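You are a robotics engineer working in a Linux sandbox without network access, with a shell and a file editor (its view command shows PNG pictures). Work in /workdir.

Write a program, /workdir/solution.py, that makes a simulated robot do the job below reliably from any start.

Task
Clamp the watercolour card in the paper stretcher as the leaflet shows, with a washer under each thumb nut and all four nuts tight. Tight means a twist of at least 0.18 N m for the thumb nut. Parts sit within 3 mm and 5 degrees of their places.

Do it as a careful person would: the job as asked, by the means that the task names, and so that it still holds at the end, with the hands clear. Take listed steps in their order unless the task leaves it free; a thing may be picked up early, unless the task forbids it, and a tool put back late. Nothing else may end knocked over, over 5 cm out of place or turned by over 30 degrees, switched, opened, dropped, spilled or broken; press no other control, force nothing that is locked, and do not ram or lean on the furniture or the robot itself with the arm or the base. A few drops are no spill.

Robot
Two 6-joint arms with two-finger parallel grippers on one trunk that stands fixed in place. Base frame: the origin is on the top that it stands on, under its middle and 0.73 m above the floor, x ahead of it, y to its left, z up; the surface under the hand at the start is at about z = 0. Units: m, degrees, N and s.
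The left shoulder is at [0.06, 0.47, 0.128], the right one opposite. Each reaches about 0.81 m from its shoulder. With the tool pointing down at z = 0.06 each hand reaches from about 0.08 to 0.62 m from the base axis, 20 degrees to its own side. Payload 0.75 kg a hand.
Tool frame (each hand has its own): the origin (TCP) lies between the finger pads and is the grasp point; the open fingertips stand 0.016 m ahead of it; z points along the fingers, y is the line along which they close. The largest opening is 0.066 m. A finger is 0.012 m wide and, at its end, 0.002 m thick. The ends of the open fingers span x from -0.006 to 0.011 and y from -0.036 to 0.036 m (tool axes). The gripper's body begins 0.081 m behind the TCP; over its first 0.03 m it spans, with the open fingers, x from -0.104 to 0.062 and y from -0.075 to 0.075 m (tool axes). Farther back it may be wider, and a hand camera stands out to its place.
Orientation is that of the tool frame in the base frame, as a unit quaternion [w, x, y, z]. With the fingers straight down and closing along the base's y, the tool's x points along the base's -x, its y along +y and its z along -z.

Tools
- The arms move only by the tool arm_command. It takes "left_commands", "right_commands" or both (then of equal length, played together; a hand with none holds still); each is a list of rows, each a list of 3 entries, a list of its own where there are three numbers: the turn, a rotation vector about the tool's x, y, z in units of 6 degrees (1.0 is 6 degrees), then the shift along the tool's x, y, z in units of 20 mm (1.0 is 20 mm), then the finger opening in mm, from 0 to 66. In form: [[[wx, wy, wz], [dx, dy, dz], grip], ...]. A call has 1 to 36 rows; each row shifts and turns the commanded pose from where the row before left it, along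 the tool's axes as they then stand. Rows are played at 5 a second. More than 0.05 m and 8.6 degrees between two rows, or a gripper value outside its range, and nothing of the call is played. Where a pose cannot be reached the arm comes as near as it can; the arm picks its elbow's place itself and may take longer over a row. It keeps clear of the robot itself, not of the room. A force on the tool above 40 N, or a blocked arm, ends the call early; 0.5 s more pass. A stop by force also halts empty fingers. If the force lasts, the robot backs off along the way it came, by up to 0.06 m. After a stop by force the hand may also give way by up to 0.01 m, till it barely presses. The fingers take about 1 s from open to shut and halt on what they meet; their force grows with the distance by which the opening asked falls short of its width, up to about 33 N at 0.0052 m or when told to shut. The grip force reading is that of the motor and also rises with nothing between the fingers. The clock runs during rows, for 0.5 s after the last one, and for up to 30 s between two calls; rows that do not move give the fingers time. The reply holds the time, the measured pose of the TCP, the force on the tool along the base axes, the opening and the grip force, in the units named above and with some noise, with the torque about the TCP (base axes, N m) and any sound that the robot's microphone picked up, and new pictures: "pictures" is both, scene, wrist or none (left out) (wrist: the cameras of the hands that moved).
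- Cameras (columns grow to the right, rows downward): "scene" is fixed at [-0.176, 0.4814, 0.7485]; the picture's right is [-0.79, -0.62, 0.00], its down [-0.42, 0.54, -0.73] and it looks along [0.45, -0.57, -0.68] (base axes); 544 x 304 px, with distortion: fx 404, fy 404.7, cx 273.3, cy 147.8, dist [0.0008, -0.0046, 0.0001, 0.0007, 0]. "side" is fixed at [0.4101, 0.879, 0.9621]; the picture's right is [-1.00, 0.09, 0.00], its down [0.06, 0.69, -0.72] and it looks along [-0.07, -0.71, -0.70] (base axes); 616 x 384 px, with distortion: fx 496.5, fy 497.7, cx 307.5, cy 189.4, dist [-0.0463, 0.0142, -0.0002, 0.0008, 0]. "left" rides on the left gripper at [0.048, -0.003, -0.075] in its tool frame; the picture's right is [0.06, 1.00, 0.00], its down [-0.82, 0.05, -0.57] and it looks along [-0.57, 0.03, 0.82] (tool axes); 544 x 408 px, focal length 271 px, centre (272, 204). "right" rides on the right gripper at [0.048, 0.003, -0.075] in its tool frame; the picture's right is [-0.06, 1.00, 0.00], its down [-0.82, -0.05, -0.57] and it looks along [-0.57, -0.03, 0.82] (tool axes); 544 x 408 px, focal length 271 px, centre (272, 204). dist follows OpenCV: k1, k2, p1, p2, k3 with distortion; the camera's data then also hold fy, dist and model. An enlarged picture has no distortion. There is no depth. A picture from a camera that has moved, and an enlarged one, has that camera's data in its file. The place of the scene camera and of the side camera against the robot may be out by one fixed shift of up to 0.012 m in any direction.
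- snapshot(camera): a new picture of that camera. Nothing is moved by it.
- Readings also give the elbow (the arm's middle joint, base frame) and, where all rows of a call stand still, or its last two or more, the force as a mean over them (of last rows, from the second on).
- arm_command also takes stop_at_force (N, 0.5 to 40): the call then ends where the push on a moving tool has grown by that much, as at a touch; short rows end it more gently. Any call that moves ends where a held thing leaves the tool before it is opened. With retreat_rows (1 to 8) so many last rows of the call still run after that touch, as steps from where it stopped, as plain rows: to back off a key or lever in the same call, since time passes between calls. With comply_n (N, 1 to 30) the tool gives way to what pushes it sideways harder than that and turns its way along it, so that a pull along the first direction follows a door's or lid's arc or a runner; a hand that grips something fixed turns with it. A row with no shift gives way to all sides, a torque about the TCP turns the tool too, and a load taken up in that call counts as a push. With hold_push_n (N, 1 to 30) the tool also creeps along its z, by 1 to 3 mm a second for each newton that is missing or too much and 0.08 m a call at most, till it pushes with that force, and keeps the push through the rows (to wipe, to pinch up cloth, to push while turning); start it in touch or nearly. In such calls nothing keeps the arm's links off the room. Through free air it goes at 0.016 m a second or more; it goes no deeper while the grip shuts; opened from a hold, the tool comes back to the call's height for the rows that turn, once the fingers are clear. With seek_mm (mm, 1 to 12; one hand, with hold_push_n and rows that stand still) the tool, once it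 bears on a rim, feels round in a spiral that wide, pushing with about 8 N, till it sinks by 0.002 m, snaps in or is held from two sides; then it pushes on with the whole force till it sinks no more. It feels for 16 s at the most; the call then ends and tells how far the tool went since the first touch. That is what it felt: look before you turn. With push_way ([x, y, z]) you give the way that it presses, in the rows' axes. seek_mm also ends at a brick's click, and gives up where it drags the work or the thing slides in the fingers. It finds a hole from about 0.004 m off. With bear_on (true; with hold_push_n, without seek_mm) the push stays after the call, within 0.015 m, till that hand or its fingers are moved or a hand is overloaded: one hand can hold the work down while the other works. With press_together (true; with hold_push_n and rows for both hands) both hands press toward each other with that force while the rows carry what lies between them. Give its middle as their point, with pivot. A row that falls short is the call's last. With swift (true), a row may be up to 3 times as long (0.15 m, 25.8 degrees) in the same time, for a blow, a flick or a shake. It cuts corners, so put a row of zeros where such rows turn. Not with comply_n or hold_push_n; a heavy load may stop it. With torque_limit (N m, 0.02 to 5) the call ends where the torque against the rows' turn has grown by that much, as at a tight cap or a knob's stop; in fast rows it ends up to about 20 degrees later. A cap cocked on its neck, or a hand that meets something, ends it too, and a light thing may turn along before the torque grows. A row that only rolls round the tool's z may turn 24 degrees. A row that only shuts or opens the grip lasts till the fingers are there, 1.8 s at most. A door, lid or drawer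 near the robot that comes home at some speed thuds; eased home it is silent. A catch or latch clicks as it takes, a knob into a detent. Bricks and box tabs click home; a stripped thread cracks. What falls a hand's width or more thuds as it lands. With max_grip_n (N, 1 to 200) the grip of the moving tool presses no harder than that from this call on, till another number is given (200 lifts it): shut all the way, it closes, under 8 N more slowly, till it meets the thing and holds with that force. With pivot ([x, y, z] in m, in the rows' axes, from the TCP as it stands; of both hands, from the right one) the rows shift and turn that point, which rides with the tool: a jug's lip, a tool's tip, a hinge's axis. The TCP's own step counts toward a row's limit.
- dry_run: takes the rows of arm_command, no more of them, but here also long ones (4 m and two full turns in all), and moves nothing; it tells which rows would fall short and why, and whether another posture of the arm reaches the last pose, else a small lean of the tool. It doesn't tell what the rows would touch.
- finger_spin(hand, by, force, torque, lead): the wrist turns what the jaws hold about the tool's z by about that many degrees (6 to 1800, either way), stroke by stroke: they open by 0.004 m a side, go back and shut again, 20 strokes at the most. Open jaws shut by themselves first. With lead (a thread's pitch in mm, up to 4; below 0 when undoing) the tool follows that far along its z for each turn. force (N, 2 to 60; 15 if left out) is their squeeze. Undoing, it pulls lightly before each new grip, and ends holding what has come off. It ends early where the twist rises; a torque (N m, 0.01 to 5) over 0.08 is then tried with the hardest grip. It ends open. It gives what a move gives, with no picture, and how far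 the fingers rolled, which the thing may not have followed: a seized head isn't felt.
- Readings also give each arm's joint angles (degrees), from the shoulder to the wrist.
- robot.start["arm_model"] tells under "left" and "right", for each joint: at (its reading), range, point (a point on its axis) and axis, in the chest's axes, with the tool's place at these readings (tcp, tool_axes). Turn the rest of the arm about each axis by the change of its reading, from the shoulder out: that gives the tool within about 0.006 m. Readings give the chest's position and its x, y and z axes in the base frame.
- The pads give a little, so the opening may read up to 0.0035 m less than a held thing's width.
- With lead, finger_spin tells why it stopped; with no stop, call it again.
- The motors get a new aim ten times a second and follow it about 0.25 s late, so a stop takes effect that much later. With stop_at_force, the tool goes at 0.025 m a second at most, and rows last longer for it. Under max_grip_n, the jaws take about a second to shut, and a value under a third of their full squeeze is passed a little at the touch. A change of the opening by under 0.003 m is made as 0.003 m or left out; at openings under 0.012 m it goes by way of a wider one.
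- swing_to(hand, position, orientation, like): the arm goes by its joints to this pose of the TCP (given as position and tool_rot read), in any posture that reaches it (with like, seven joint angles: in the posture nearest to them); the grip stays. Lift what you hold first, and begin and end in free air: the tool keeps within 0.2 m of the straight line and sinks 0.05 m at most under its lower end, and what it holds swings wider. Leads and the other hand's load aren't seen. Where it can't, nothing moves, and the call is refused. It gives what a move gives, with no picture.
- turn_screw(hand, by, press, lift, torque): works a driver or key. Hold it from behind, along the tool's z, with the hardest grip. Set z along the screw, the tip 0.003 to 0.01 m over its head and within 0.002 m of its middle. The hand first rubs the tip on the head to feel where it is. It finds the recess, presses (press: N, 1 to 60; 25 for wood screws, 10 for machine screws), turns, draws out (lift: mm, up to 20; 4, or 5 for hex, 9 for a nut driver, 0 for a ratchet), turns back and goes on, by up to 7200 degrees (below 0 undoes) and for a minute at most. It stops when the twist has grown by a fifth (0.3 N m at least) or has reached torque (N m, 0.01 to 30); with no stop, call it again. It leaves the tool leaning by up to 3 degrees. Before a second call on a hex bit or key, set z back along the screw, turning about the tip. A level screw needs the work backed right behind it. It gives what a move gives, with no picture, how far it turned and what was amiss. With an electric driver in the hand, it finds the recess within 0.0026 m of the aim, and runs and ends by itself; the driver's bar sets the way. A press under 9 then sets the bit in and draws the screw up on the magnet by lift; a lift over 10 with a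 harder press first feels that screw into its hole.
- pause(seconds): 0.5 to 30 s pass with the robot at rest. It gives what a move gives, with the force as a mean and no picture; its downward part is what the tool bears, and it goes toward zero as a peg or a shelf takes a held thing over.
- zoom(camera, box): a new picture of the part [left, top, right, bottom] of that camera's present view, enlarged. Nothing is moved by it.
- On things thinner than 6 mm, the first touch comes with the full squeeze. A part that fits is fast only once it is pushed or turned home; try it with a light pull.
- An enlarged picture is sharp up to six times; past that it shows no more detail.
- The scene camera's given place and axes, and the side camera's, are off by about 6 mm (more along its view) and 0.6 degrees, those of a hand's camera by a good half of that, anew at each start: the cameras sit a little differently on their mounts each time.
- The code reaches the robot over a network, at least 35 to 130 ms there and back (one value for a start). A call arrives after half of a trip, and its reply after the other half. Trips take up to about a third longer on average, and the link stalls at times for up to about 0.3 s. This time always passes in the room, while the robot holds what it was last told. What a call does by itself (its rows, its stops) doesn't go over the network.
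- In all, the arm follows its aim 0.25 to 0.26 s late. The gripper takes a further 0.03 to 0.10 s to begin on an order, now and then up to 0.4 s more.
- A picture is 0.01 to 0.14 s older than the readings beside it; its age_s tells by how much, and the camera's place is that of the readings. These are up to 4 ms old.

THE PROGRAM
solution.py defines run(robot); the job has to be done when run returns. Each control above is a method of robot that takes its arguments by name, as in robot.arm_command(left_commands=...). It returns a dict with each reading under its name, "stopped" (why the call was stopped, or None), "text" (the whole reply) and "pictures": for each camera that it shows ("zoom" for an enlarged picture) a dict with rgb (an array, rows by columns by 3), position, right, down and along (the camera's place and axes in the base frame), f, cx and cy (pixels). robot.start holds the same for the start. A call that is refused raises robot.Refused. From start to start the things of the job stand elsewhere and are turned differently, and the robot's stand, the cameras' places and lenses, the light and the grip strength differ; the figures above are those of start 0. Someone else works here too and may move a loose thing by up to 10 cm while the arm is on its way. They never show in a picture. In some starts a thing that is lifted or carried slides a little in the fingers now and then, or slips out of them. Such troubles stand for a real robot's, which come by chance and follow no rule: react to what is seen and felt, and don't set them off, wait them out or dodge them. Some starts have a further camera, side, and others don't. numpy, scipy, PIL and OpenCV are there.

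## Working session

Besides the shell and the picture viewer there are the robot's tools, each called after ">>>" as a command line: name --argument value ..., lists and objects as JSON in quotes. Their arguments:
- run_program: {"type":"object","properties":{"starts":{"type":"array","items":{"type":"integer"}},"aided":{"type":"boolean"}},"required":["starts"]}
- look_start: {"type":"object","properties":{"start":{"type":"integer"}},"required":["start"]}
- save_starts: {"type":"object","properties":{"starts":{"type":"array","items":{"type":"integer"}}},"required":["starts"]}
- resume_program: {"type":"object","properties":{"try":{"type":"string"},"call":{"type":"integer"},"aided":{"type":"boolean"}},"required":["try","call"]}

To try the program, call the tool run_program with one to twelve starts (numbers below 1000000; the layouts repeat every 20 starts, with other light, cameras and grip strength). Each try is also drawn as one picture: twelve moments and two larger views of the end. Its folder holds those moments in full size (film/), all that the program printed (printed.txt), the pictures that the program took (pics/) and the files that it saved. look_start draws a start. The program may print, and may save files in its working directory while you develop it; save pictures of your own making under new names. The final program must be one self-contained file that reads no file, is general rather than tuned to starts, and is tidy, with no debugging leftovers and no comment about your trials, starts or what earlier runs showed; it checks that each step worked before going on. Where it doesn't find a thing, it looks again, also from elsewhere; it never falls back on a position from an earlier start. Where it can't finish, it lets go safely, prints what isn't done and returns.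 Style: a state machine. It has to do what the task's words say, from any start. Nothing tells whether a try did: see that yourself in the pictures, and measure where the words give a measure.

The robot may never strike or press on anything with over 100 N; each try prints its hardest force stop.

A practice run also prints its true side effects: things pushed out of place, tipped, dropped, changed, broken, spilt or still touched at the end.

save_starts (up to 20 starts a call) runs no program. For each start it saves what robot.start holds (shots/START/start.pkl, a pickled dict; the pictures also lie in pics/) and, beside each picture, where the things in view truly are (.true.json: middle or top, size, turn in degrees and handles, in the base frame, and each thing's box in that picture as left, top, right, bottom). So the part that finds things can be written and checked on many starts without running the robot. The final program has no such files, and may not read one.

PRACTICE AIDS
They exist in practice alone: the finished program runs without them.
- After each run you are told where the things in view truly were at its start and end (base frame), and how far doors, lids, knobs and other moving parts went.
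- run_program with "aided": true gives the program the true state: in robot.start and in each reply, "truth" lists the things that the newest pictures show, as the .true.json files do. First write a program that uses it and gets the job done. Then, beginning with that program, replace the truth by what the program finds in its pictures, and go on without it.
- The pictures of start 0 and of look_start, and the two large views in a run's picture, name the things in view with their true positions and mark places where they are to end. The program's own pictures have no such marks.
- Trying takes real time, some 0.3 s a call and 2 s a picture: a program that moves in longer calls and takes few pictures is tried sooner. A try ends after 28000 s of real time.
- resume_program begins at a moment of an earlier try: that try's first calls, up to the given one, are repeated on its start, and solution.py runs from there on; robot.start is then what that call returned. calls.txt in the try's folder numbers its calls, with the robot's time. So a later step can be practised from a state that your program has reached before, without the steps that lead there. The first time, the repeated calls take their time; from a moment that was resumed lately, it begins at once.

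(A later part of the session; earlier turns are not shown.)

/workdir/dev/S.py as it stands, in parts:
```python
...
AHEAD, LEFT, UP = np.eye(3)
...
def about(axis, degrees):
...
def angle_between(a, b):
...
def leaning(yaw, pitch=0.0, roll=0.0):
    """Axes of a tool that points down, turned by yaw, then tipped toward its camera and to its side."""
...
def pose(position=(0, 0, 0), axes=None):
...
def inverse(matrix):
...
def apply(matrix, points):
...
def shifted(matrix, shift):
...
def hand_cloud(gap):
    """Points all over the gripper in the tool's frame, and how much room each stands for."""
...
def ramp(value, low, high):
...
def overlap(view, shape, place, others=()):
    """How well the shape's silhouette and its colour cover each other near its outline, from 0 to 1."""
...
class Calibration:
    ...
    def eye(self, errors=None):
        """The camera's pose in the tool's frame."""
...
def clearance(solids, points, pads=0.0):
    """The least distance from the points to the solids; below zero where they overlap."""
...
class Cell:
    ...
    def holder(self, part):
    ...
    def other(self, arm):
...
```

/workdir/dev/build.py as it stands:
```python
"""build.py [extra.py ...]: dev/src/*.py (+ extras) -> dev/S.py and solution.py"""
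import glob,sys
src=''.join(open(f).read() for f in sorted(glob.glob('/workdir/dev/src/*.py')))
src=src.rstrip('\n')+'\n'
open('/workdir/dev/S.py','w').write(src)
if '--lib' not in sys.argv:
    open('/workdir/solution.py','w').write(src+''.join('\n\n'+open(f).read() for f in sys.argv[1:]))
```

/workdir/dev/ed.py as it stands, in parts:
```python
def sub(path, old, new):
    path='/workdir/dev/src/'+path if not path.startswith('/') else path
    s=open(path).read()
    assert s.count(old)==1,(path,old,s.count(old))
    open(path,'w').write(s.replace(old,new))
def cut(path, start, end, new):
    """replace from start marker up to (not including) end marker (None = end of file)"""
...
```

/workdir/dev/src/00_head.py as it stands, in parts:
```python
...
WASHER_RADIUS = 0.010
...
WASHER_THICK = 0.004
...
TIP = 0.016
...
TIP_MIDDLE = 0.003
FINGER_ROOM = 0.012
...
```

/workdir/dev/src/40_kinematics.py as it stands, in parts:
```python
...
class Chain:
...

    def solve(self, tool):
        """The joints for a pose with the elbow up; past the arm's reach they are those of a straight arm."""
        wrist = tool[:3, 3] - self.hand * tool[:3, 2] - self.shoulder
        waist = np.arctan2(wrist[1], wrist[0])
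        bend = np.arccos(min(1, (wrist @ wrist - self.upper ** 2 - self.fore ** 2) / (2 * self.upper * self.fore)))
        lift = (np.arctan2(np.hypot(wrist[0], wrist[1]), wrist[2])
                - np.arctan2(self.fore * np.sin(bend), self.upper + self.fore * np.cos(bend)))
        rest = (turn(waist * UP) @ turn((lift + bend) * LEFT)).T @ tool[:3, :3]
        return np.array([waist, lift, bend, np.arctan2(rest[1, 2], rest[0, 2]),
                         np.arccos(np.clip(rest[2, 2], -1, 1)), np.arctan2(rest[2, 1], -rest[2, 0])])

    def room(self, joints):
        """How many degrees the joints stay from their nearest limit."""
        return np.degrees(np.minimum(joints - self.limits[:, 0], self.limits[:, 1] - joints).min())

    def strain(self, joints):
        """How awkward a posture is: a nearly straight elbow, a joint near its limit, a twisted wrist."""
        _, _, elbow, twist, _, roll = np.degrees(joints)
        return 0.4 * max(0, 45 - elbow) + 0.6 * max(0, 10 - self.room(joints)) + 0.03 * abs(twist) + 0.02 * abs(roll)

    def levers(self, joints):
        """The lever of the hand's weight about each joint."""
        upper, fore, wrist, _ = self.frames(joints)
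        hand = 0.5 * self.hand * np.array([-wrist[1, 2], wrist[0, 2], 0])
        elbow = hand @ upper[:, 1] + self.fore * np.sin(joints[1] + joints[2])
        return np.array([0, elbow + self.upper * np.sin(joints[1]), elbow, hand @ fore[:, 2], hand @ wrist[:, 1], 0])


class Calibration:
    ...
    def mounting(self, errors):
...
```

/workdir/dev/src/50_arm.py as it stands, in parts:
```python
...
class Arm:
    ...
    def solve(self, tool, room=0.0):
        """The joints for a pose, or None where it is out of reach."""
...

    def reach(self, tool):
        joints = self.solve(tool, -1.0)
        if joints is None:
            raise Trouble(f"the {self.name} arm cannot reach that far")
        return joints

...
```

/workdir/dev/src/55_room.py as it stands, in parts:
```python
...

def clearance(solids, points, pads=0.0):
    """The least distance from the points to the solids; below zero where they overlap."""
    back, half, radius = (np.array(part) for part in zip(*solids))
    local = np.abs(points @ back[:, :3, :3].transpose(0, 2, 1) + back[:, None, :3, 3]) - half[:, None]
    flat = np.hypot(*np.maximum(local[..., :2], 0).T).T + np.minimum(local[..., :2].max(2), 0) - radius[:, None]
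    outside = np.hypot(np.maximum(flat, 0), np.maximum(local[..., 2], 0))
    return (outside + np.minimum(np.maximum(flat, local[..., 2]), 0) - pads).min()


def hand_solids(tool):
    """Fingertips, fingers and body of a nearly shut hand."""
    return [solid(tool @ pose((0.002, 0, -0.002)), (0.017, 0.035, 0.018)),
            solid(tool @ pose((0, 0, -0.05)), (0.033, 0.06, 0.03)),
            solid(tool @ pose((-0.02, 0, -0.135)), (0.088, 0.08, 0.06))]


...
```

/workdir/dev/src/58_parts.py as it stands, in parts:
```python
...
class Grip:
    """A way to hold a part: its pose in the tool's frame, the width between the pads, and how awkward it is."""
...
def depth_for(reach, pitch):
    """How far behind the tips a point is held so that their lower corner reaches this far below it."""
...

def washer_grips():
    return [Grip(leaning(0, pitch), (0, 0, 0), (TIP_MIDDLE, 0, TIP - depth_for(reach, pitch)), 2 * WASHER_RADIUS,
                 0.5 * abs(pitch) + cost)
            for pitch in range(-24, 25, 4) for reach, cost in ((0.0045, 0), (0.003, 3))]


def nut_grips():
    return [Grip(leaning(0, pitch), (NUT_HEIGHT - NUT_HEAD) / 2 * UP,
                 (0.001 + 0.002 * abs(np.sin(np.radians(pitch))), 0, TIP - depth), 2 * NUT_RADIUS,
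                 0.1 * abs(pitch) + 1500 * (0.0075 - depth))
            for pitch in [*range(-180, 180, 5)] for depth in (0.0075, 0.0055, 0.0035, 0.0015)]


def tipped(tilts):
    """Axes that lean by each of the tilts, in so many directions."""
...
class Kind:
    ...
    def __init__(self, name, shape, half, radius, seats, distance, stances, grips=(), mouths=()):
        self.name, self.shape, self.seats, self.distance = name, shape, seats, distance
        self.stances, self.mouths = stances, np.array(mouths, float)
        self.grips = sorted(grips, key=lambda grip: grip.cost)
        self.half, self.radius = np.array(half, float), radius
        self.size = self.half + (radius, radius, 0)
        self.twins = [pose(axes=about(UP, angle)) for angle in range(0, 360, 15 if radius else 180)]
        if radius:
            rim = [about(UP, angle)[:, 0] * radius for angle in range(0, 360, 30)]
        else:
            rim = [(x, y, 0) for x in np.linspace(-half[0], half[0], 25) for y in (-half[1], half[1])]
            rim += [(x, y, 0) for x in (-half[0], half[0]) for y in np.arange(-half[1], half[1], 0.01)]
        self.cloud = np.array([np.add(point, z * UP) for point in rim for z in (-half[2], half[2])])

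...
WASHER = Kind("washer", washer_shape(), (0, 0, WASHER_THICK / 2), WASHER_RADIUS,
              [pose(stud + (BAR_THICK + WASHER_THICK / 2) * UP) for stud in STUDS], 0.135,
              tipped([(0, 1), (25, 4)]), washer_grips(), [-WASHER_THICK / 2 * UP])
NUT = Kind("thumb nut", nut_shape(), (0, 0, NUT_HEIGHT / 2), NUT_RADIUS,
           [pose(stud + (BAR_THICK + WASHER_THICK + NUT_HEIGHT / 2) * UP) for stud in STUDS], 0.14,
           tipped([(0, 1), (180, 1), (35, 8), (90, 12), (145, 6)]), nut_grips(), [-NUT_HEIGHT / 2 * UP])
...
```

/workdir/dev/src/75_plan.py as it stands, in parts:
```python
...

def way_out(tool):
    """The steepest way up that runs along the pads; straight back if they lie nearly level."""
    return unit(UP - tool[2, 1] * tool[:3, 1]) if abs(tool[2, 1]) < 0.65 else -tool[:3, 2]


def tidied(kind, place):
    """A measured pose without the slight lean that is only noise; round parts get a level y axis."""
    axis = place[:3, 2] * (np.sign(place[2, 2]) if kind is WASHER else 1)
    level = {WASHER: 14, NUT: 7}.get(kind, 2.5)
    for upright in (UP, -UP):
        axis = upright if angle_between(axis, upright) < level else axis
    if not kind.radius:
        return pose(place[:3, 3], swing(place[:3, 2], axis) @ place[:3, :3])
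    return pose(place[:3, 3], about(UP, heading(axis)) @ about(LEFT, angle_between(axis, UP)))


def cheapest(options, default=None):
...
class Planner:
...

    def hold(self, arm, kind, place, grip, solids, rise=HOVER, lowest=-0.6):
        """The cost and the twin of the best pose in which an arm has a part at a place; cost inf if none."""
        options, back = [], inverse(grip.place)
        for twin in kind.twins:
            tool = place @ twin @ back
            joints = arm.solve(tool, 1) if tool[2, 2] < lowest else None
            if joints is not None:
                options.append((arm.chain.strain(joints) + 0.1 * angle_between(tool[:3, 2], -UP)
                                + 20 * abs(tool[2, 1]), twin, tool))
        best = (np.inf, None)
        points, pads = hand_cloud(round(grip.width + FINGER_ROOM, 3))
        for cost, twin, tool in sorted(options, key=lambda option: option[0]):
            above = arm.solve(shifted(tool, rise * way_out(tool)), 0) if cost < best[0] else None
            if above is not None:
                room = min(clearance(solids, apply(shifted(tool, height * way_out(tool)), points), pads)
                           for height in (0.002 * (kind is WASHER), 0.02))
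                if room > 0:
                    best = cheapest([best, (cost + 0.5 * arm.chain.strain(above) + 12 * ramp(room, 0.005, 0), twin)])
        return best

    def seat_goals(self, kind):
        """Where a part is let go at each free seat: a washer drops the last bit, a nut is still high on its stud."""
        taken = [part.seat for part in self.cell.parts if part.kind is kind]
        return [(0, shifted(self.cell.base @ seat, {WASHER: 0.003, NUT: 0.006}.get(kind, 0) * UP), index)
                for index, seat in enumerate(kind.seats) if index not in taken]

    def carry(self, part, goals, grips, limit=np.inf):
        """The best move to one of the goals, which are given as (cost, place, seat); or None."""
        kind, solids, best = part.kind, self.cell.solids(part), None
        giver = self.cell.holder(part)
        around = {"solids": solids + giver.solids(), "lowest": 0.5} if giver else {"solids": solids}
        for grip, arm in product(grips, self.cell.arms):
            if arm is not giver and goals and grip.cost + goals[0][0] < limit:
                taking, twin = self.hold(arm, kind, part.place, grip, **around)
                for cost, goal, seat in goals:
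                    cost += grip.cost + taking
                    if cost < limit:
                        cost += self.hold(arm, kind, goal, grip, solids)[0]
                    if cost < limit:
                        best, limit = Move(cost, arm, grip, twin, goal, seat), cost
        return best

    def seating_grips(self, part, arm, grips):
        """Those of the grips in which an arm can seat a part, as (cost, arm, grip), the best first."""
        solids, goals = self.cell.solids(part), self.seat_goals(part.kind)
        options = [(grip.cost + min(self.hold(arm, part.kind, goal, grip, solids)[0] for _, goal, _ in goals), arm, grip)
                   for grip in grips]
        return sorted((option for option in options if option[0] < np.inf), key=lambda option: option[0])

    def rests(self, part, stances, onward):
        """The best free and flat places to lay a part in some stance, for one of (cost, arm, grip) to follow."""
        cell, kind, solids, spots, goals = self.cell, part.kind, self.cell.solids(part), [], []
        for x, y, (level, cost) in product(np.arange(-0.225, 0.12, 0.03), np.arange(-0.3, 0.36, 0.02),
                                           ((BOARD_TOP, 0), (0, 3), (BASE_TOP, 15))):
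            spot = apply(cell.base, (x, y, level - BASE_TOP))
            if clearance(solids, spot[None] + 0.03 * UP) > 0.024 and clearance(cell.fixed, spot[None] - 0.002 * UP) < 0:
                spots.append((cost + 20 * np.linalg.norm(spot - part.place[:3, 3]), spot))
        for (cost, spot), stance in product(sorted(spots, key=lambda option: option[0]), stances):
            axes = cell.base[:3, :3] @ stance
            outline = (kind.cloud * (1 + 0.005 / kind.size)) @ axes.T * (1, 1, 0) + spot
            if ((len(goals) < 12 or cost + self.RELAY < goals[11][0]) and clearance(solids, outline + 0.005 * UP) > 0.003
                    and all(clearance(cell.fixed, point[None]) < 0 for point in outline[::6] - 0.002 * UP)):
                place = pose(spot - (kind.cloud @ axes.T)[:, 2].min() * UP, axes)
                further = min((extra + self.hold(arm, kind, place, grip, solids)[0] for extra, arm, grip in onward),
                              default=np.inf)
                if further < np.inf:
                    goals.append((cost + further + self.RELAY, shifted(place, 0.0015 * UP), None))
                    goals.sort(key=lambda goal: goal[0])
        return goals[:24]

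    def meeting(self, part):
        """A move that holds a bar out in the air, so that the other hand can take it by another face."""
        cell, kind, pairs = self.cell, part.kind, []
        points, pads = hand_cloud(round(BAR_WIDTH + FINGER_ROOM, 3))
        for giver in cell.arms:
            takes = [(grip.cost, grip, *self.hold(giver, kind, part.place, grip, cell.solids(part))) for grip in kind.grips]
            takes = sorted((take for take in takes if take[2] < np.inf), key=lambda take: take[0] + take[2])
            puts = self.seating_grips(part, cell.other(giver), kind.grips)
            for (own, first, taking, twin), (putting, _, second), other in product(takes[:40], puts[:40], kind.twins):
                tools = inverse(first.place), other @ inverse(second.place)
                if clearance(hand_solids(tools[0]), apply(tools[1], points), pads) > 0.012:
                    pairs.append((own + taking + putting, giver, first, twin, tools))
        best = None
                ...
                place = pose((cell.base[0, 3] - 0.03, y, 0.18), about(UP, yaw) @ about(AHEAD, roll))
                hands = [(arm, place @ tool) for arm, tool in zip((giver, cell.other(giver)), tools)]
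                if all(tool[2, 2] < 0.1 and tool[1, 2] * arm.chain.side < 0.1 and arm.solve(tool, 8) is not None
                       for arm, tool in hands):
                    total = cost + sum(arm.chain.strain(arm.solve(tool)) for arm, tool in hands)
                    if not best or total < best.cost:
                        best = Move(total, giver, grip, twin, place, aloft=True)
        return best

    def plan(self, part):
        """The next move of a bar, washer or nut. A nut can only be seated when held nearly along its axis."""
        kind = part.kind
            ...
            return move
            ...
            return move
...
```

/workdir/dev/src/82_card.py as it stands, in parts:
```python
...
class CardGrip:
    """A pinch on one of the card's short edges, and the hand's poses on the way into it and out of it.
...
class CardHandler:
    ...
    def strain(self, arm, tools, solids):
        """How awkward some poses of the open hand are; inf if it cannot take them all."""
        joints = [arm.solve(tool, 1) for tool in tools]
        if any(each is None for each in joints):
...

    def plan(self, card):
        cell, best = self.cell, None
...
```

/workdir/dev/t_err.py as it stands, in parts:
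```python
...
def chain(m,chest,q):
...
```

```bash
cd /workdir && cat > /tmp/e7.py <<'E'
import sys; sys.path.insert(0,'/workdir/dev')
from ed import *
cut('40_kinematics.py','    def solve(self, tool):','    def levers(self','''    def solve(self, tool):
        """The joints for a pose or a stack of poses, elbow up; past its reach, those of a straight arm."""
        x, y, z = (tool[..., :3, 3] - self.hand * tool[..., :3, 2] - self.shoulder).T
        waist = np.arctan2(y, x)
        bend = np.arccos(np.minimum(1, (x * x + y * y + z * z - self.upper ** 2 - self.fore ** 2)
                                    / (2 * self.upper * self.fore)))
        lift = np.arctan2(np.hypot(x, y), z) - np.arctan2(self.fore * np.sin(bend), self.upper + self.fore * np.cos(bend))
        x, y, z = np.moveaxis(tool[..., :3, :3].T, 1, 0)
        x, y = np.cos(waist) * x + np.sin(waist) * y, np.cos(waist) * y - np.sin(waist) * x
        x, z = np.cos(lift + bend) * x - np.sin(lift + bend) * z, np.cos(lift + bend) * z + np.sin(lift + bend) * x
        return np.array([waist, lift, bend, np.arctan2(y[2], x[2]), np.arccos(np.clip(z[2], -1, 1)),
                         np.arctan2(z[1], -z[0])]).T

    def room(self, joints):
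        """How many degrees the joints stay from their nearest limit."""
        return np.degrees(np.minimum(joints - self.limits[:, 0], self.limits[:, 1] - joints).min(-1))

    def strain(self, joints):
        """How awkward a posture is: a nearly straight elbow, a joint near its limit, a twisted wrist."""
        _, _, elbow, twist, _, roll = np.degrees(joints).T
        room = self.room(joints)
        return np.where(room < 1, np.inf, 0.4 * np.maximum(0, 45 - elbow) + 0.6 * np.maximum(0, 10 - room)
                        + 0.03 * np.abs(twist) + 0.02 * np.abs(roll))

''')
sub('50_arm.py','    def reach(self, tool):','''    def strain(self, tools):
        """How awkward each of a stack of poses is; inf where it is out of reach."""
        errors = self.calibration.errors
        return self.chain.strain(self.chain.solve(inverse(self.calibration.mounting(errors)) @ tools) - errors[:6])

    def reach(self, tool):''')
sub('58_parts.py','self.twins = [pose(axes=about(UP, angle)) for angle in range(0, 360, 15 if radius else 180)]','self.twins = np.array([pose(axes=about(UP, angle)) for angle in range(0, 360, 15 if radius else 180)])')
cut('75_plan.py','def way_out(tool):','def tidied','''def way_out(tool):
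    """The steepest way up that runs along the pads; straight back if they lie nearly level."""
    roll = tool[..., 2:3, 1]
    return np.where(np.abs(roll) < 0.65, (UP - roll * tool[..., :3, 1]) / np.sqrt(1.0001 - roll ** 2), -tool[..., :3, 2])


''')
cut('75_plan.py','    def hold(self','    def seat_goals','''    def hold(self, arm, kind, place, grip, solids, limit=np.inf, rise=HOVER, lowest=-0.6):
        """The cost and the twin of the best pose in which an arm has a part at a place; inf if none beats the limit."""
        tools = place @ kind.twins @ inverse(grip.place)
        best = (np.inf, None)
        if tools[:, 2, 2].min() > lowest:
            return best
        above = tools.copy()
        above[:, :3, 3] += rise * way_out(tools)
        costs = np.array([1, 0.5]) @ arm.strain(np.r_[tools, above]).reshape(2, -1)
        costs += np.where(tools[:, 2, 2] > lowest, np.inf, 6 * np.arccos(-0.9999 * tools[:, 2, 2]) + 20 * abs(tools[:, 2, 1]))
        points, pads = hand_cloud(round(grip.width + FINGER_ROOM, 3))
        for index in np.argsort(costs):
            tool = tools[index]
            if costs[index] < min(limit, best[0]):
                room = min(clearance(solids, apply(shifted(tool, height * way_out(tool)), points), pads)
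                           for height in (0.002 * (kind is WASHER), 0.02))
                if room > 0:
                    best = cheapest([best, (costs[index] + 12 * ramp(room, 0.005, 0) + 1e-6, kind.twins[index])])
                    limit = min(limit, costs[index] + 0.8 * (best[0] - costs[index]) - 1)
        return best

''')
sub('75_plan.py','''self.hold(arm, kind, part.place, grip, **around)''','''self.hold(arm, kind, part.place, grip, limit=limit - grip.cost - goals[0][0], **around)''')
sub('75_plan.py','''cost += self.hold(arm, kind, goal, grip, solids)[0]''','''cost += self.hold(arm, kind, goal, grip, solids, limit - cost)[0]''')
cut('75_plan.py','''            axes = cell.base[:3, :3] @ stance''','        return goals[:24]','''            axes, cost = cell.base[:3, :3] @ stance, cost + self.RELAY
            place = pose(spot - (kind.cloud @ axes.T)[:, 2].min() * UP, axes)
            worst = further = goals[15][0] - cost if len(goals) > 15 else np.inf
            for extra, arm, grip in onward:
                if extra < further:
                    further = min(further, extra + self.hold(arm, kind, place, grip, solids, further - extra)[0])
            outline = (kind.cloud * (1 + 0.005 / kind.size)) @ axes.T * (1, 1, 0) + spot
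            if (further < worst and clearance(solids, outline + 0.005 * UP) > 0.003
                    and all(clearance(cell.fixed, point[None]) < 0 for point in outline[::6] - 0.002 * UP)):
                goals.append((cost + further, shifted(place, 0.0015 * UP), None))
                goals.sort(key=lambda goal: goal[0])
''')
sub('75_plan.py','''                hands = [(arm, place @ tool) for arm, tool in zip((giver, cell.other(giver)), tools)]
                if all(tool[2, 2] < 0.1 and tool[1, 2] * arm.chain.side < 0.1 and arm.solve(tool, 8) is not None
                       for arm, tool in hands):
                    total = cost + sum(arm.chain.strain(arm.solve(tool)) for arm, tool in hands)
                    if not best or total < best.cost:
''','''                hands = [(arm, place @ tool) for arm, tool in zip((giver, cell.other(giver)), tools)]
                if all(tool[2, 2] < 0.1 and tool[1, 2] * arm.chain.side < 0.1 for arm, tool in hands):
                    total = cost + sum(arm.strain(tool) for arm, tool in hands)
                    if total < (best.cost if best else np.inf):
''')
cut('82_card.py','        joints = [arm.solve(tool, 1) for tool in tools]','    def plan(self, card)','''        strain = arm.strain(np.array(tools)).max()
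        points, pads = hand_cloud(CardGrip.OPENING)
        room = min(clearance(solids, apply(tool, points), pads) for tool in tools) if strain < np.inf else 0
        return strain + 12 * ramp(room, 0.005, 0) if room > 0 else np.inf

''')
E
python3 /tmp/e7.py; python3 dev/build.py --lib; cd dev; (python3 t_plan.py 1 15 > /tmp/a.txt &  python3 t_plan.py 12 11 >/tmp/b.txt; wait; cat /tmp/a.txt /tmp/b.txt | grep -v "bar.*c[0-9] \|washer.*: l c. ")
```

```text
layout 1 -0.108
  card [420. 172.  41.] t0: right 25 2.0s
  long bar [ 422. -532.   14.] t34: r c36 p0 o3 ->seat0 |  0.3s
  short bar [ 360. -473.   20.] t0: r c14 p10 o3 ->seat0 |  0.1s
  washer [300. 143.  22.] t0: l c19 p16 o3 ->seat3 |  0.2s
  washer [300. 200.  22.] t0: l c54 p0 o3 ->(285,52,16 t0) | r c21 p8 o3 ->seat0 |  17.6s
  washer [300. 257.  22.] t0: l c56 p0 o3 ->(255,52,16 t0) | r c22 p4 o3 ->seat2 |  12.7s
  thumb nut [154.  93.   8.] t0: l c15 p5 o1 ->seat1 |  0.1s
  thumb nut [184. 128.  12.] t90: l c47 p85 o5 ->(285,172,26 t90) | r c62 p40 o1 ->(255,-268,22 t0) | r c3 p0 o1 ->seat2 |  33.6s
  thumb nut [ 186. -199.   12.] t90: r c46 p90 o0 ->(255,-388,26 t90) | r c50 p40 o1 ->(255,-408,22 t0) | r c3 p0 o1 ->seat0 |  23.0s
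  thumb nut [156. 247.   8.] t0: l c21 p10 o2 ->seat3 |  0.2s
layout 15 -0.058
  card [420. 222.  41.] t0: right 26 2.1s
  long bar [ 409. -489.   15.] t13: r c19 p10 o24 ->seat0 |  0.2s
  short bar [ 339. -380.   20.] t0: r c11 p0 o3 ->seat1 |  0.1s
  short bar [ 360. -423.   20.] t0: r c29 p20 o3 ->seat0 |  0.4s
  washer [300. 193.  22.] t0: l c12 p8 o3 ->seat3 |  0.2s
  washer [300. 250.  22.] t0: l c59 p0 o3 ->(225,42,16 t0) | r c22 p0 o3 ->seat0 |  16.1s
  washer [300. 307.  22.] t0: l c61 p0 o3 ->(225,42,16 t0) | r c22 p0 o3 ->seat2 |  16.4s
  thumb nut [184.  60.   8.] t0: l c12 p0 o1 ->seat1 |  0.2s
  thumb nut [493. 100.  20.] t0: l c9 p10 o2 ->seat3 |  0.2s
  thumb nut [162. 175.   8.] t180: l c88 p135 o1 ->(255,222,26 t90) | r c64 p40 o1 ->(345,-238,22 t0) | r c4 p0 o1 ->seat0 |  27.4s
  thumb nut [159. 241.   8.] t0: l c45 p5 o1 ->(225,42,22 t0) | r c11 p0 o1 ->seat2 |  8.3s
layout 12 -0.008
  card [420. 272.  41.] t0: right 45 2.1s
  long bar [ 360. -253.   20.] t0: r c20 p20 o3 ->seat0 |  0.2s
  short bar [ 360. -313.   20.] t0: r c12 p0 o18 ->seat1 |  0.2s
  short bar [ 307. -428.   18.] t9: r c66 p0 o-12 ->(345,12,46 t0) | l c10 p0 o3 ->seat0 |  2.5s
  washer [300. 300.  22.] t0: l c30 p24 o3 ->seat0 |  0.1s
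  washer [300. 357.  22.] t0: l c62 p0 o3 ->(225,32,16 t0) | r c22 p0 o3 ->seat2 |  13.6s
  thumb nut [178.  72.   8.] t0: l c12 p5 o1 ->seat1 |  0.2s
  thumb nut [513. 274.  20.] t0: l c13 p5 o1 ->seat3 |  0.7s
  thumb nut [240. 316.  20.] t0: l c46 p0 o1 ->(225,12,22 t0) | r c10 p0 o1 ->seat0 |  7.8s
  thumb nut [147. 351.   8.] t0: l c48 p10 o1 ->(225,32,22 t0) | r c10 p0 o1 ->seat2 |  7.4s
layout 11 -0.108
  card [420. 172.  41.] t0: right 25 2.0s
  long bar [ 180. -152.   10.] t180: r c63 p180 o66 ->(330,50,180 t90) | [ 42.  43.  82. 117.  56. -43.]l c54 p30 o3 ->seat1 |  5.8s
  short bar [ 384. -543.   14.] t31: r c51 p20 o32 ->seat0 |  1.7s
  washer [300. 143.  22.] t0: l c20 p16 o3 ->seat3 |  0.2s
  washer [300. 200.  22.] t0: l c54 p0 o3 ->(285,52,16 t0) | r c21 p8 o3 ->seat0 |  15.9s
  washer [300. 257.  22.] t0: l c58 p0 o3 ->(285,52,16 t0) | r c22 p4 o3 ->seat2 |  17.4s
  thumb nut [504. -30.  20.] t0: r c35 p10 o1 ->seat2 |  0.0s
  thumb nut [232.  56.  20.] t0: l c5 p0 o1 ->seat1 |  0.1s
  thumb nut [189. 177.  10.] t25: l c48 p25 o1 ->(285,52,22 t0) | r c9 p5 o1 ->seat0 |  9.9s
  thumb nut [185. 259.  12.] t90: l c88 p45 o1 ->(225,172,22 t0) | l c20 p10 o2 ->seat3 |  4.6s
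```

```bash
cd /workdir && cat > /tmp/e8.py <<'E'
import sys; sys.path.insert(0,'/workdir/dev')
from ed import *
cut('75_plan.py','''            tool = tools[index]
            if costs''','        return best\n\n    def seat_goals','''            if costs[index] >= min(limit, best[0] - 2):
                break
            hand, way = apply(tools[index], points), way_out(tools[index])
            if clearance(solids, hand + 0.002 * (kind is WASHER) * way, pads) > 0.0002:
                tight = ramp(clearance(solids, hand + 0.007 * way, pads), 0.005, 0)
                best = cheapest([best, (costs[index] + 12 * tight, kind.twins[index])])
''')
sub('75_plan.py','for _, goal, _ in goals), arm, grip)','for _, goal, _ in goals), arm, grip)')
cut('55_room.py','def clearance(','def hand_solids','''def clearance(solids, points, pads=0.0):
    """The least distance from the points to the solids; below zero where they overlap."""
    back, half, radius = (np.array(part) for part in zip(*solids))
    x, y, z = (np.abs(back[:, :3, :3] @ points.T + back[:, :3, 3:]) - half[..., None]).transpose(1, 0, 2)
    flat = np.sqrt(np.maximum(x, 0) ** 2 + np.maximum(y, 0) ** 2) + np.minimum(np.maximum(x, y), 0) - radius[:, None]
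    outside = np.sqrt(np.maximum(flat, 0) ** 2 + np.maximum(z, 0) ** 2)
    return (outside + np.minimum(np.maximum(flat, z), 0) - pads).min()


''')
E
python3 /tmp/e8.py; python3 dev/build.py --lib; cd dev; (python3 t_plan.py 1 > /tmp/a.txt &  python3 -m cProfile -s tottime t_plan.py 15 | head -32 >/tmp/b.txt; wait; cat /tmp/a.txt /tmp/b.txt | grep -v "bar.*c[0-9] \|washer.*: l c. ")
```

```text
layout 1 -0.108
  card [420. 172.  41.] t0: right 25 0.9s
  long bar [ 422. -532.   14.] t34: r c26 p0 o3 ->seat0 |  0.1s
  washer [300. 143.  22.] t0: l c14 p16 o3 ->seat3 |  0.0s
  washer [300. 200.  22.] t0: NONE 3.7s
  washer [300. 257.  22.] t0: NONE 3.8s
  thumb nut [154.  93.   8.] t0: l c11 p5 o1 ->seat1 |  0.0s
  thumb nut [184. 128.  12.] t90: l c43 p80 o5 ->(285,172,26 t90) | r c49 p40 o1 ->(255,-268,22 t0) | r c0 p0 o1 ->seat2 |  4.9s
  thumb nut [ 186. -199.   12.] t90: r c45 p90 o0 ->(255,-388,26 t90) | r c41 p40 o1 ->(255,-408,22 t0) | r c0 p0 o1 ->seat0 |  4.4s
  thumb nut [156. 247.   8.] t0: l c15 p10 o2 ->seat3 |  0.0s
layout 15 -0.058
  card [420. 222.  41.] t0: right 26 1.2s
  long bar [ 409. -489.   15.] t13: r c11 p0 o24 ->seat0 |  0.0s
  short bar [ 360. -423.   20.] t0: r c22 p20 o3 ->seat0 |  0.2s
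  washer [300. 250.  22.] t0: NONE 3.2s
  washer [300. 307.  22.] t0: NONE 3.2s
  thumb nut [184.  60.   8.] t0: l c8 p10 o1 ->seat1 |  0.0s
  thumb nut [493. 100.  20.] t0: l c3 p10 o2 ->seat3 |  0.0s
  thumb nut [162. 175.   8.] t180: NONE 5.7s
  thumb nut [159. 241.   8.] t0: l c37 p5 o1 ->(225,42,22 t0) | r c8 p0 o1 ->seat2 |  0.7s
         3531334 function calls (3516024 primitive calls) in 15.157 seconds

   Ordered by: internal time

   ncalls  tottime  percall  cumtime  percall filename:lineno(function)
    34509    5.763    0.000    6.597    0.000 S.py:916(clearance)
    17115    1.446    0.000    2.115    0.000 S.py:613(solve)
    18567    0.951    0.000   12.274    0.001 S.py:1497(hold)
   206132    0.632    0.000    0.632    0.000 {built-in method numpy.array}
    39120    0.619    0.000    0.627    0.000 S.py:1459(way_out)
    17113    0.418    0.000    0.640    0.000 S.py:630(strain)
    36566    0.395    0.000    0.395    0.000 {Rodrigues}
    32004    0.333    0.000    0.351    0.000 S.py:109(apply)
    16645    0.310    0.000    0.410    0.000 _index_tricks_impl.py:344(__getitem__)
   114652    0.306    0.000    0.426    0.000 _twodim_base_impl.py:176(eye)
    74273    0.292    0.000    0.292    0.000 {method 'reduce' of 'numpy.ufunc' objects}
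    39321    0.226    0.000    0.456    0.000 S.py:105(inverse)
   113845    0.212    0.000    0.635    0.000 S.py:97(pose)
```

```bash
cd /workdir && cat > /tmp/e9.py <<'E'
import sys; sys.path.insert(0,'/workdir/dev')
from ed import *
cut('58_parts.py','def washer_grips','def nut_grips','''def washer_grips():
    return [Grip(leaning(0, pitch), (0, 0, 0), (TIP_MIDDLE, 0, TIP - depth_for(WASHER_THICK / 2 + 0.0012, pitch)),
                 2 * WASHER_RADIUS, 0.6 * abs(pitch)) for pitch in range(-24, 25, 4)]


''')
cut('75_plan.py','    def plan(self, part):',None,'''    def relay(self, part, stances, onward, limit=np.inf):
        """A move to a place of rest. A nut may be let go a little askew, and then tips into its stance."""
        goals = self.rests(part, stances, onward)
        move = self.carry(part, goals, part.kind.grips, limit)
        if move or part.kind is not NUT or limit < np.inf:
            return move
        askew = [(cost, shifted(place @ pose(axes=axes), 0.002 * UP), None)
                 for cost, place, _ in goals[:8] for axes in tipped([(18, 8)])]
        return self.carry(part, askew, part.kind.grips)

    def plan(self, part):
        """The next move of a bar, washer or nut. A nut can only be seated when held nearly along its axis."""
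        kind = part.kind
        seating = [grip for grip in kind.grips if grip.place[2, 2] < (-0.97 if kind is NUT else -0.5)]
        move = self.carry(part, self.seat_goals(kind), seating)
        if self.cell.holder(part) or (move and move.cost < self.RELAY + 20):
            return move
        onward = [option for arm in self.cell.arms for option in self.seating_grips(part, arm, seating[:40])[:3]]
        if part.place[2, 2] > -0.5:
            stances = [np.eye(3)] if kind.radius else [np.eye(3), about(UP, 90)]
            move = self.relay(part, stances, onward, move.cost - 5 if move else np.inf) or move
        if move or kind is WASHER:
            return move
        if kind is not NUT:
            return self.meeting(part)
        onward = [(0, arm, grip) for arm, grip in product(self.cell.arms, kind.grips)
                  if abs(angle_between(grip.place[:3, 2], -UP) - 45) < 1 and grip.cost < 8]
        return self.relay(part, [about(UP, yaw) @ about(LEFT, 90) for yaw in range(0, 360, 45)], onward)


''')
E
python3 /tmp/e9.py; python3 dev/build.py --lib; cd dev; (python3 t_plan.py 0 2 4 5 7 9 10 > /tmp/a.txt &  python3 t_plan.py 13 14 15 16 17 18 19 >/tmp/b.txt; wait; cat /tmp/a.txt /tmp/b.txt | grep -v "bar.*c[0-9] \|washer.*: l c.\?. p[0-9]* o3 ->s\|bar.*c1[0-9] \|nut.*t0: . c1\?. p[0-9]* o. ->s" | cut -c1-190)
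```

```text
layout 0 -0.058
  card [420. 222.  41.] t0: right 26 1.0s
  short bar [ 303. -471.   20.] t12: r c21 p20 o3 ->seat0 |  0.1s
  washer [300. 250.  22.] t0: l c38 p0 o3 ->(225,2,16 t0) | r c8 p0 o3 ->seat0 |  0.3s
  washer [300. 307.  22.] t0: l c40 p0 o3 ->(225,-38,16 t0) | r c6 p0 o3 ->seat2 |  0.3s
  thumb nut [186. 149.  11.] t47: l c41 p40 o1 ->(225,242,22 t0) | l c0 p0 o1 ->seat1 |  0.6s
layout 2 -0.058
  card [420. 222.  41.] t0: right 26 1.0s
  short bar [ 333. -484.   18.] t8: r c23 p20 o3 ->seat0 |  0.1s
  washer [300. 250.  22.] t0: l c39 p0 o3 ->(225,-18,16 t0) | r c7 p0 o3 ->seat0 |  0.3s
  washer [300. 307.  22.] t0: l c40 p0 o3 ->(225,-18,16 t0) | r c7 p0 o3 ->seat2 |  0.3s
  thumb nut [189. -82.  12.] t54: r c51 p50 o4 ->(225,-218,22 t0) | r c0 p0 o1 ->seat0 |  0.7s
  thumb nut [190. 300.  12.] t55: l c57 p35 o4 ->(225,-118,22 t0) | r c1 p0 o1 ->seat2 |  0.9s
layout 4 -0.158
  card [420. 122.  41.] t0: right 25 0.9s
  washer [300.  36.  22.] t0: r c4 p4 o3 ->seat2 |  0.0s
  washer [300. 207.  22.] t0: l c24 p0 o3 ->(285,22,16 t0) | r c0 p0 o3 ->seat0 |  0.2s
  thumb nut [145. 122.   8.] t0: l c34 p10 o1 ->(285,22,22 t0) | r c0 p0 o1 ->seat0 |  0.3s
  thumb nut [169. 166.   8.] t0: l c33 p0 o1 ->(285,42,22 t0) | r c4 p10 o2 ->seat3 |  0.3s
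layout 5 -0.108
  card [420. 172.  41.] t0: right 25 0.9s
  washer [300. 200.  22.] t0: l c31 p0 o3 ->(255,52,16 t0) | r c8 p0 o3 ->seat2 |  0.3s
  washer [300. 257.  22.] t0: l c32 p0 o3 ->(255,52,16 t0) | r c8 p0 o3 ->seat0 |  0.3s
layout 7 -0.058
  card [420. 222.  41.] t0: right 31 1.0s
  short bar [ 400. -478.   18.] t11: r c22 p20 o3 ->seat0 |  0.1s
  washer [300. 250.  22.] t0: l c37 p0 o3 ->(225,42,16 t0) | r c9 p0 o3 ->seat0 |  0.3s
  washer [300. 307.  22.] t0: l c38 p0 o3 ->(225,42,16 t0) | r c9 p0 o3 ->seat2 |  0.3s
layout 9 -0.108
  card [420. 172.  41.] t0: right 25 0.9s
  washer [300. 200.  22.] t0: l c31 p0 o3 ->(255,52,16 t0) | r c8 p0 o3 ->seat2 |  0.3s
  washer [300. 257.  22.] t0: l c32 p0 o3 ->(255,52,16 t0) | r c8 p0 o3 ->seat0 |  0.3s
  thumb nut [184.  25.  12.] t90: l c55 p70 o5 ->(225,112,24 t18) | l c5 p10 o2 ->seat1 |  1.1s
  thumb nut [186. -53.  12.] t90: r c55 p100 o5 ->(285,52,26 t90) | l c48 p60 o5 ->(285,52,24 t18) | r c11 p10 o1 ->seat2 |  6.8s
  thumb nut [171. 272.   8.] t0: l c30 p0 o1 ->(285,52,22 t0) | r c4 p5 o1 ->seat0 |  0.3s
layout 10 -0.058
  card [420. 222.  41.] t0: right 26 1.0s
  short bar [ 414. -501.    8.] t0: r c21 p20 o3 ->seat0 |  0.1s
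  washer [300. 250.  22.] t0: l c39 p0 o3 ->(225,-18,16 t0) | r c7 p0 o3 ->seat0 |  0.3s
  washer [300. 307.  22.] t0: l c40 p0 o3 ->(225,-18,16 t0) | r c7 p0 o3 ->seat2 |  0.3s
  thumb nut [183. 119.  12.] t90: l c48 p100 o1 ->(255,222,26 t90) | l c46 p40 o1 ->(255,242,22 t0) | l c3 p10 o2 ->seat3 |  4.9s
  thumb nut [144. 133.   8.] t0: l c40 p15 o1 ->(225,-18,22 t0) | r c5 p0 o1 ->seat0 |  0.5s
  thumb nut [262. 175.  20.] t0: l c35 p0 o1 ->(225,2,22 t0) | r c6 p0 o1 ->seat2 |  0.4s
layout 13 -0.058
  card [420. 222.  41.] t0: right 26 1.0s
  short bar [ 355. -464.   20.] t0: r c21 p20 o3 ->seat0 |  0.1s
  washer [300. 250.  22.] t0: l c39 p0 o3 ->(225,-18,16 t0) | r c7 p0 o3 ->seat0 |  0.3s
  washer [300. 307.  22.] t0: l c40 p0 o3 ->(225,-18,16 t0) | r c7 p0 o3 ->seat2 |  0.3s
  thumb nut [ 187. -102.   12.] t90: r c46 p70 o5 ->(225,-218,24 t18) | r c5 p5 o1 ->seat0 |  0.9s
  thumb nut [181. 311.   8.] t0: l c39 p10 o1 ->(225,22,22 t0) | r c7 p0 o1 ->seat2 |  0.5s
layout 14 -0.058
  card [420. 222.  41.] t0: right 26 1.0s
  short bar [ 329. -497.    8.] t0: r c21 p20 o3 ->seat0 |  0.1s
  washer [300. 250.  22.] t0: l c39 p0 o3 ->(225,-18,16 t0) | r c7 p0 o3 ->seat0 |  0.3s
  washer [300. 307.  22.] t0: l c40 p0 o3 ->(225,-18,16 t0) | r c7 p0 o3 ->seat2 |  0.3s
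  thumb nut [217. 153.  20.] t0: l c34 p0 o1 ->(225,2,22 t0) | r c6 p0 o1 ->seat0 |  0.4s
  thumb nut [189. 331.  10.] t25: l c42 p20 o1 ->(225,-18,22 t0) | r c5 p0 o1 ->seat2 |  0.5s
layout 15 -0.058
  card [420. 222.  41.] t0: right 26 1.0s
  short bar [ 360. -423.   20.] t0: r c22 p20 o3 ->seat0 |  0.1s
  washer [300. 250.  22.] t0: l c39 p0 o3 ->(225,-18,16 t0) | r c7 p0 o3 ->seat0 |  0.3s
  washer [300. 307.  22.] t0: l c40 p0 o3 ->(225,-18,16 t0) | r c7 p0 o3 ->seat2 |  0.3s
  thumb nut [162. 175.   8.] t180: l c68 p145 o4 ->(255,222,28 t108) | l c45 p95 o1 ->(255,222,26 t90) | l c63 p45 o4 ->(225,62,22 t0) | r c11 p5 o1 ->seat0 |  9.5s
  thumb nut [159. 241.   8.] t0: l c37 p5 o1 ->(225,42,22 t0) | r c8 p0 o1 ->seat2 |  0.4s
layout 16 -0.058
  card [420. 222.  41.] t0: right 26 1.0s
  short bar [ 331. -500.    8.] t0: r c21 p20 o3 ->seat0 |  0.1s
  washer [300. 250.  22.] t0: l c39 p0 o3 ->(225,-18,16 t0) | r c7 p0 o3 ->seat0 |  0.3s
  washer [300. 307.  22.] t0: l c40 p0 o3 ->(225,-18,16 t0) | r c7 p0 o3 ->seat2 |  0.3s
  thumb nut [163. -54.   8.] t180: r c77 p160 o3 ->(285,-338,28 t108) | r c44 p55 o1 ->(285,-358,24 t18) | r c4 p5 o1 ->seat0 |  6.1s
  thumb nut [ 187. -106.   10.] t20: r c33 p25 o1 ->(225,-218,22 t0) | r c0 p0 o1 ->seat2 |  0.4s
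layout 17 -0.058
  card [420. 222.  41.] t0: right 26 1.0s
  washer [300. 250.  22.] t0: l c38 p0 o3 ->(225,22,16 t0) | r c8 p0 o3 ->seat0 |  0.4s
  washer [300. 307.  22.] t0: l c40 p0 o3 ->(225,-18,16 t0) | r c7 p0 o3 ->seat2 |  0.3s
  thumb nut [181. 191.   8.] t0: l c38 p10 o1 ->(225,22,22 t0) | r c7 p0 o1 ->seat2 |  0.4s
layout 18 -0.058
  card [420. 222.  41.] t0: right 26 0.8s
  short bar [ 355. -491.   15.] t13: r c21 p20 o3 ->seat0 |  0.1s
  washer [300. 250.  22.] t0: l c39 p0 o3 ->(225,-18,16 t0) | r c7 p0 o3 ->seat0 |  0.3s
  washer [300. 307.  22.] t0: l c40 p0 o3 ->(225,-18,16 t0) | r c7 p0 o3 ->seat2 |  0.3s
  thumb nut [189. -49.  11.] t28: r c40 p25 o1 ->(225,-218,22 t0) | r c0 p0 o1 ->seat0 |  0.7s
  thumb nut [177. 333.   8.] t0: l c39 p10 o1 ->(225,22,22 t0) | r c7 p0 o1 ->seat2 |  0.4s
layout 19 -0.108
  card [420. 172.  41.] t0: right 25 0.7s
  washer [300. 200.  22.] t0: l c31 p0 o3 ->(255,52,16 t0) | r c8 p0 o3 ->seat2 |  0.2s
  washer [300. 257.  22.] t0: l c32 p0 o3 ->(255,52,16 t0) | r c8 p0 o3 ->seat0 |  0.2s
  thumb nut [216. 248.  20.] t0: l c29 p0 o1 ->(285,52,22 t0) | r c4 p5 o1 ->seat0 |  0.2s
```

```bash
cd /workdir; ls dev dev/src; wc -l dev/src/*
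```

```text
dev:
005_start0.pkl
005_start3.pkl
005_start6.pkl
S.py
__pycache__
build.py
dbg.py
ed.py
explib.py
m.png
m2.png
mont.py
off.py
old_40_kinematics.py
rd.py
src
t.py
t_acc.py
t_base.py
t_base2.py
t_cal.py
t_card.py
t_err.py
t_find.py
t_fing.py
t_fix.py
t_fric.py
t_lay.py
t_noise.py
t_nutdim.py
t_pics.py
t_plan.py
t_q.py
t_q2.py
t_q3.py
t_q4.py
t_recal.py
t_route.py
t_tr.py
truth.py
viz.py
x1.py
x2.py
x3.py
x4.py
x5.py
x6.py
x7.py
x_cal.py
x_fric.py
xlib.py

dev/src:
00_head.py
10_geometry.py
20_shapes.py
30_vision.py
40_kinematics.py
50_arm.py
55_room.py
58_parts.py
60_finding.py
70_cell.py
72_eyes.py
75_plan.py
80_hands.py
82_card.py
   51 dev/src/00_head.py
   99 dev/src/10_geometry.py
  193 dev/src/20_shapes.py
  243 dev/src/30_vision.py
  129 dev/src/40_kinematics.py
  193 dev/src/50_arm.py
   38 dev/src/55_room.py
  104 dev/src/58_parts.py
  130 dev/src/60_finding.py
  156 dev/src/70_cell.py
  119 dev/src/72_eyes.py
  164 dev/src/75_plan.py
   93 dev/src/80_hands.py
  131 dev/src/82_card.py
 1843 total
```

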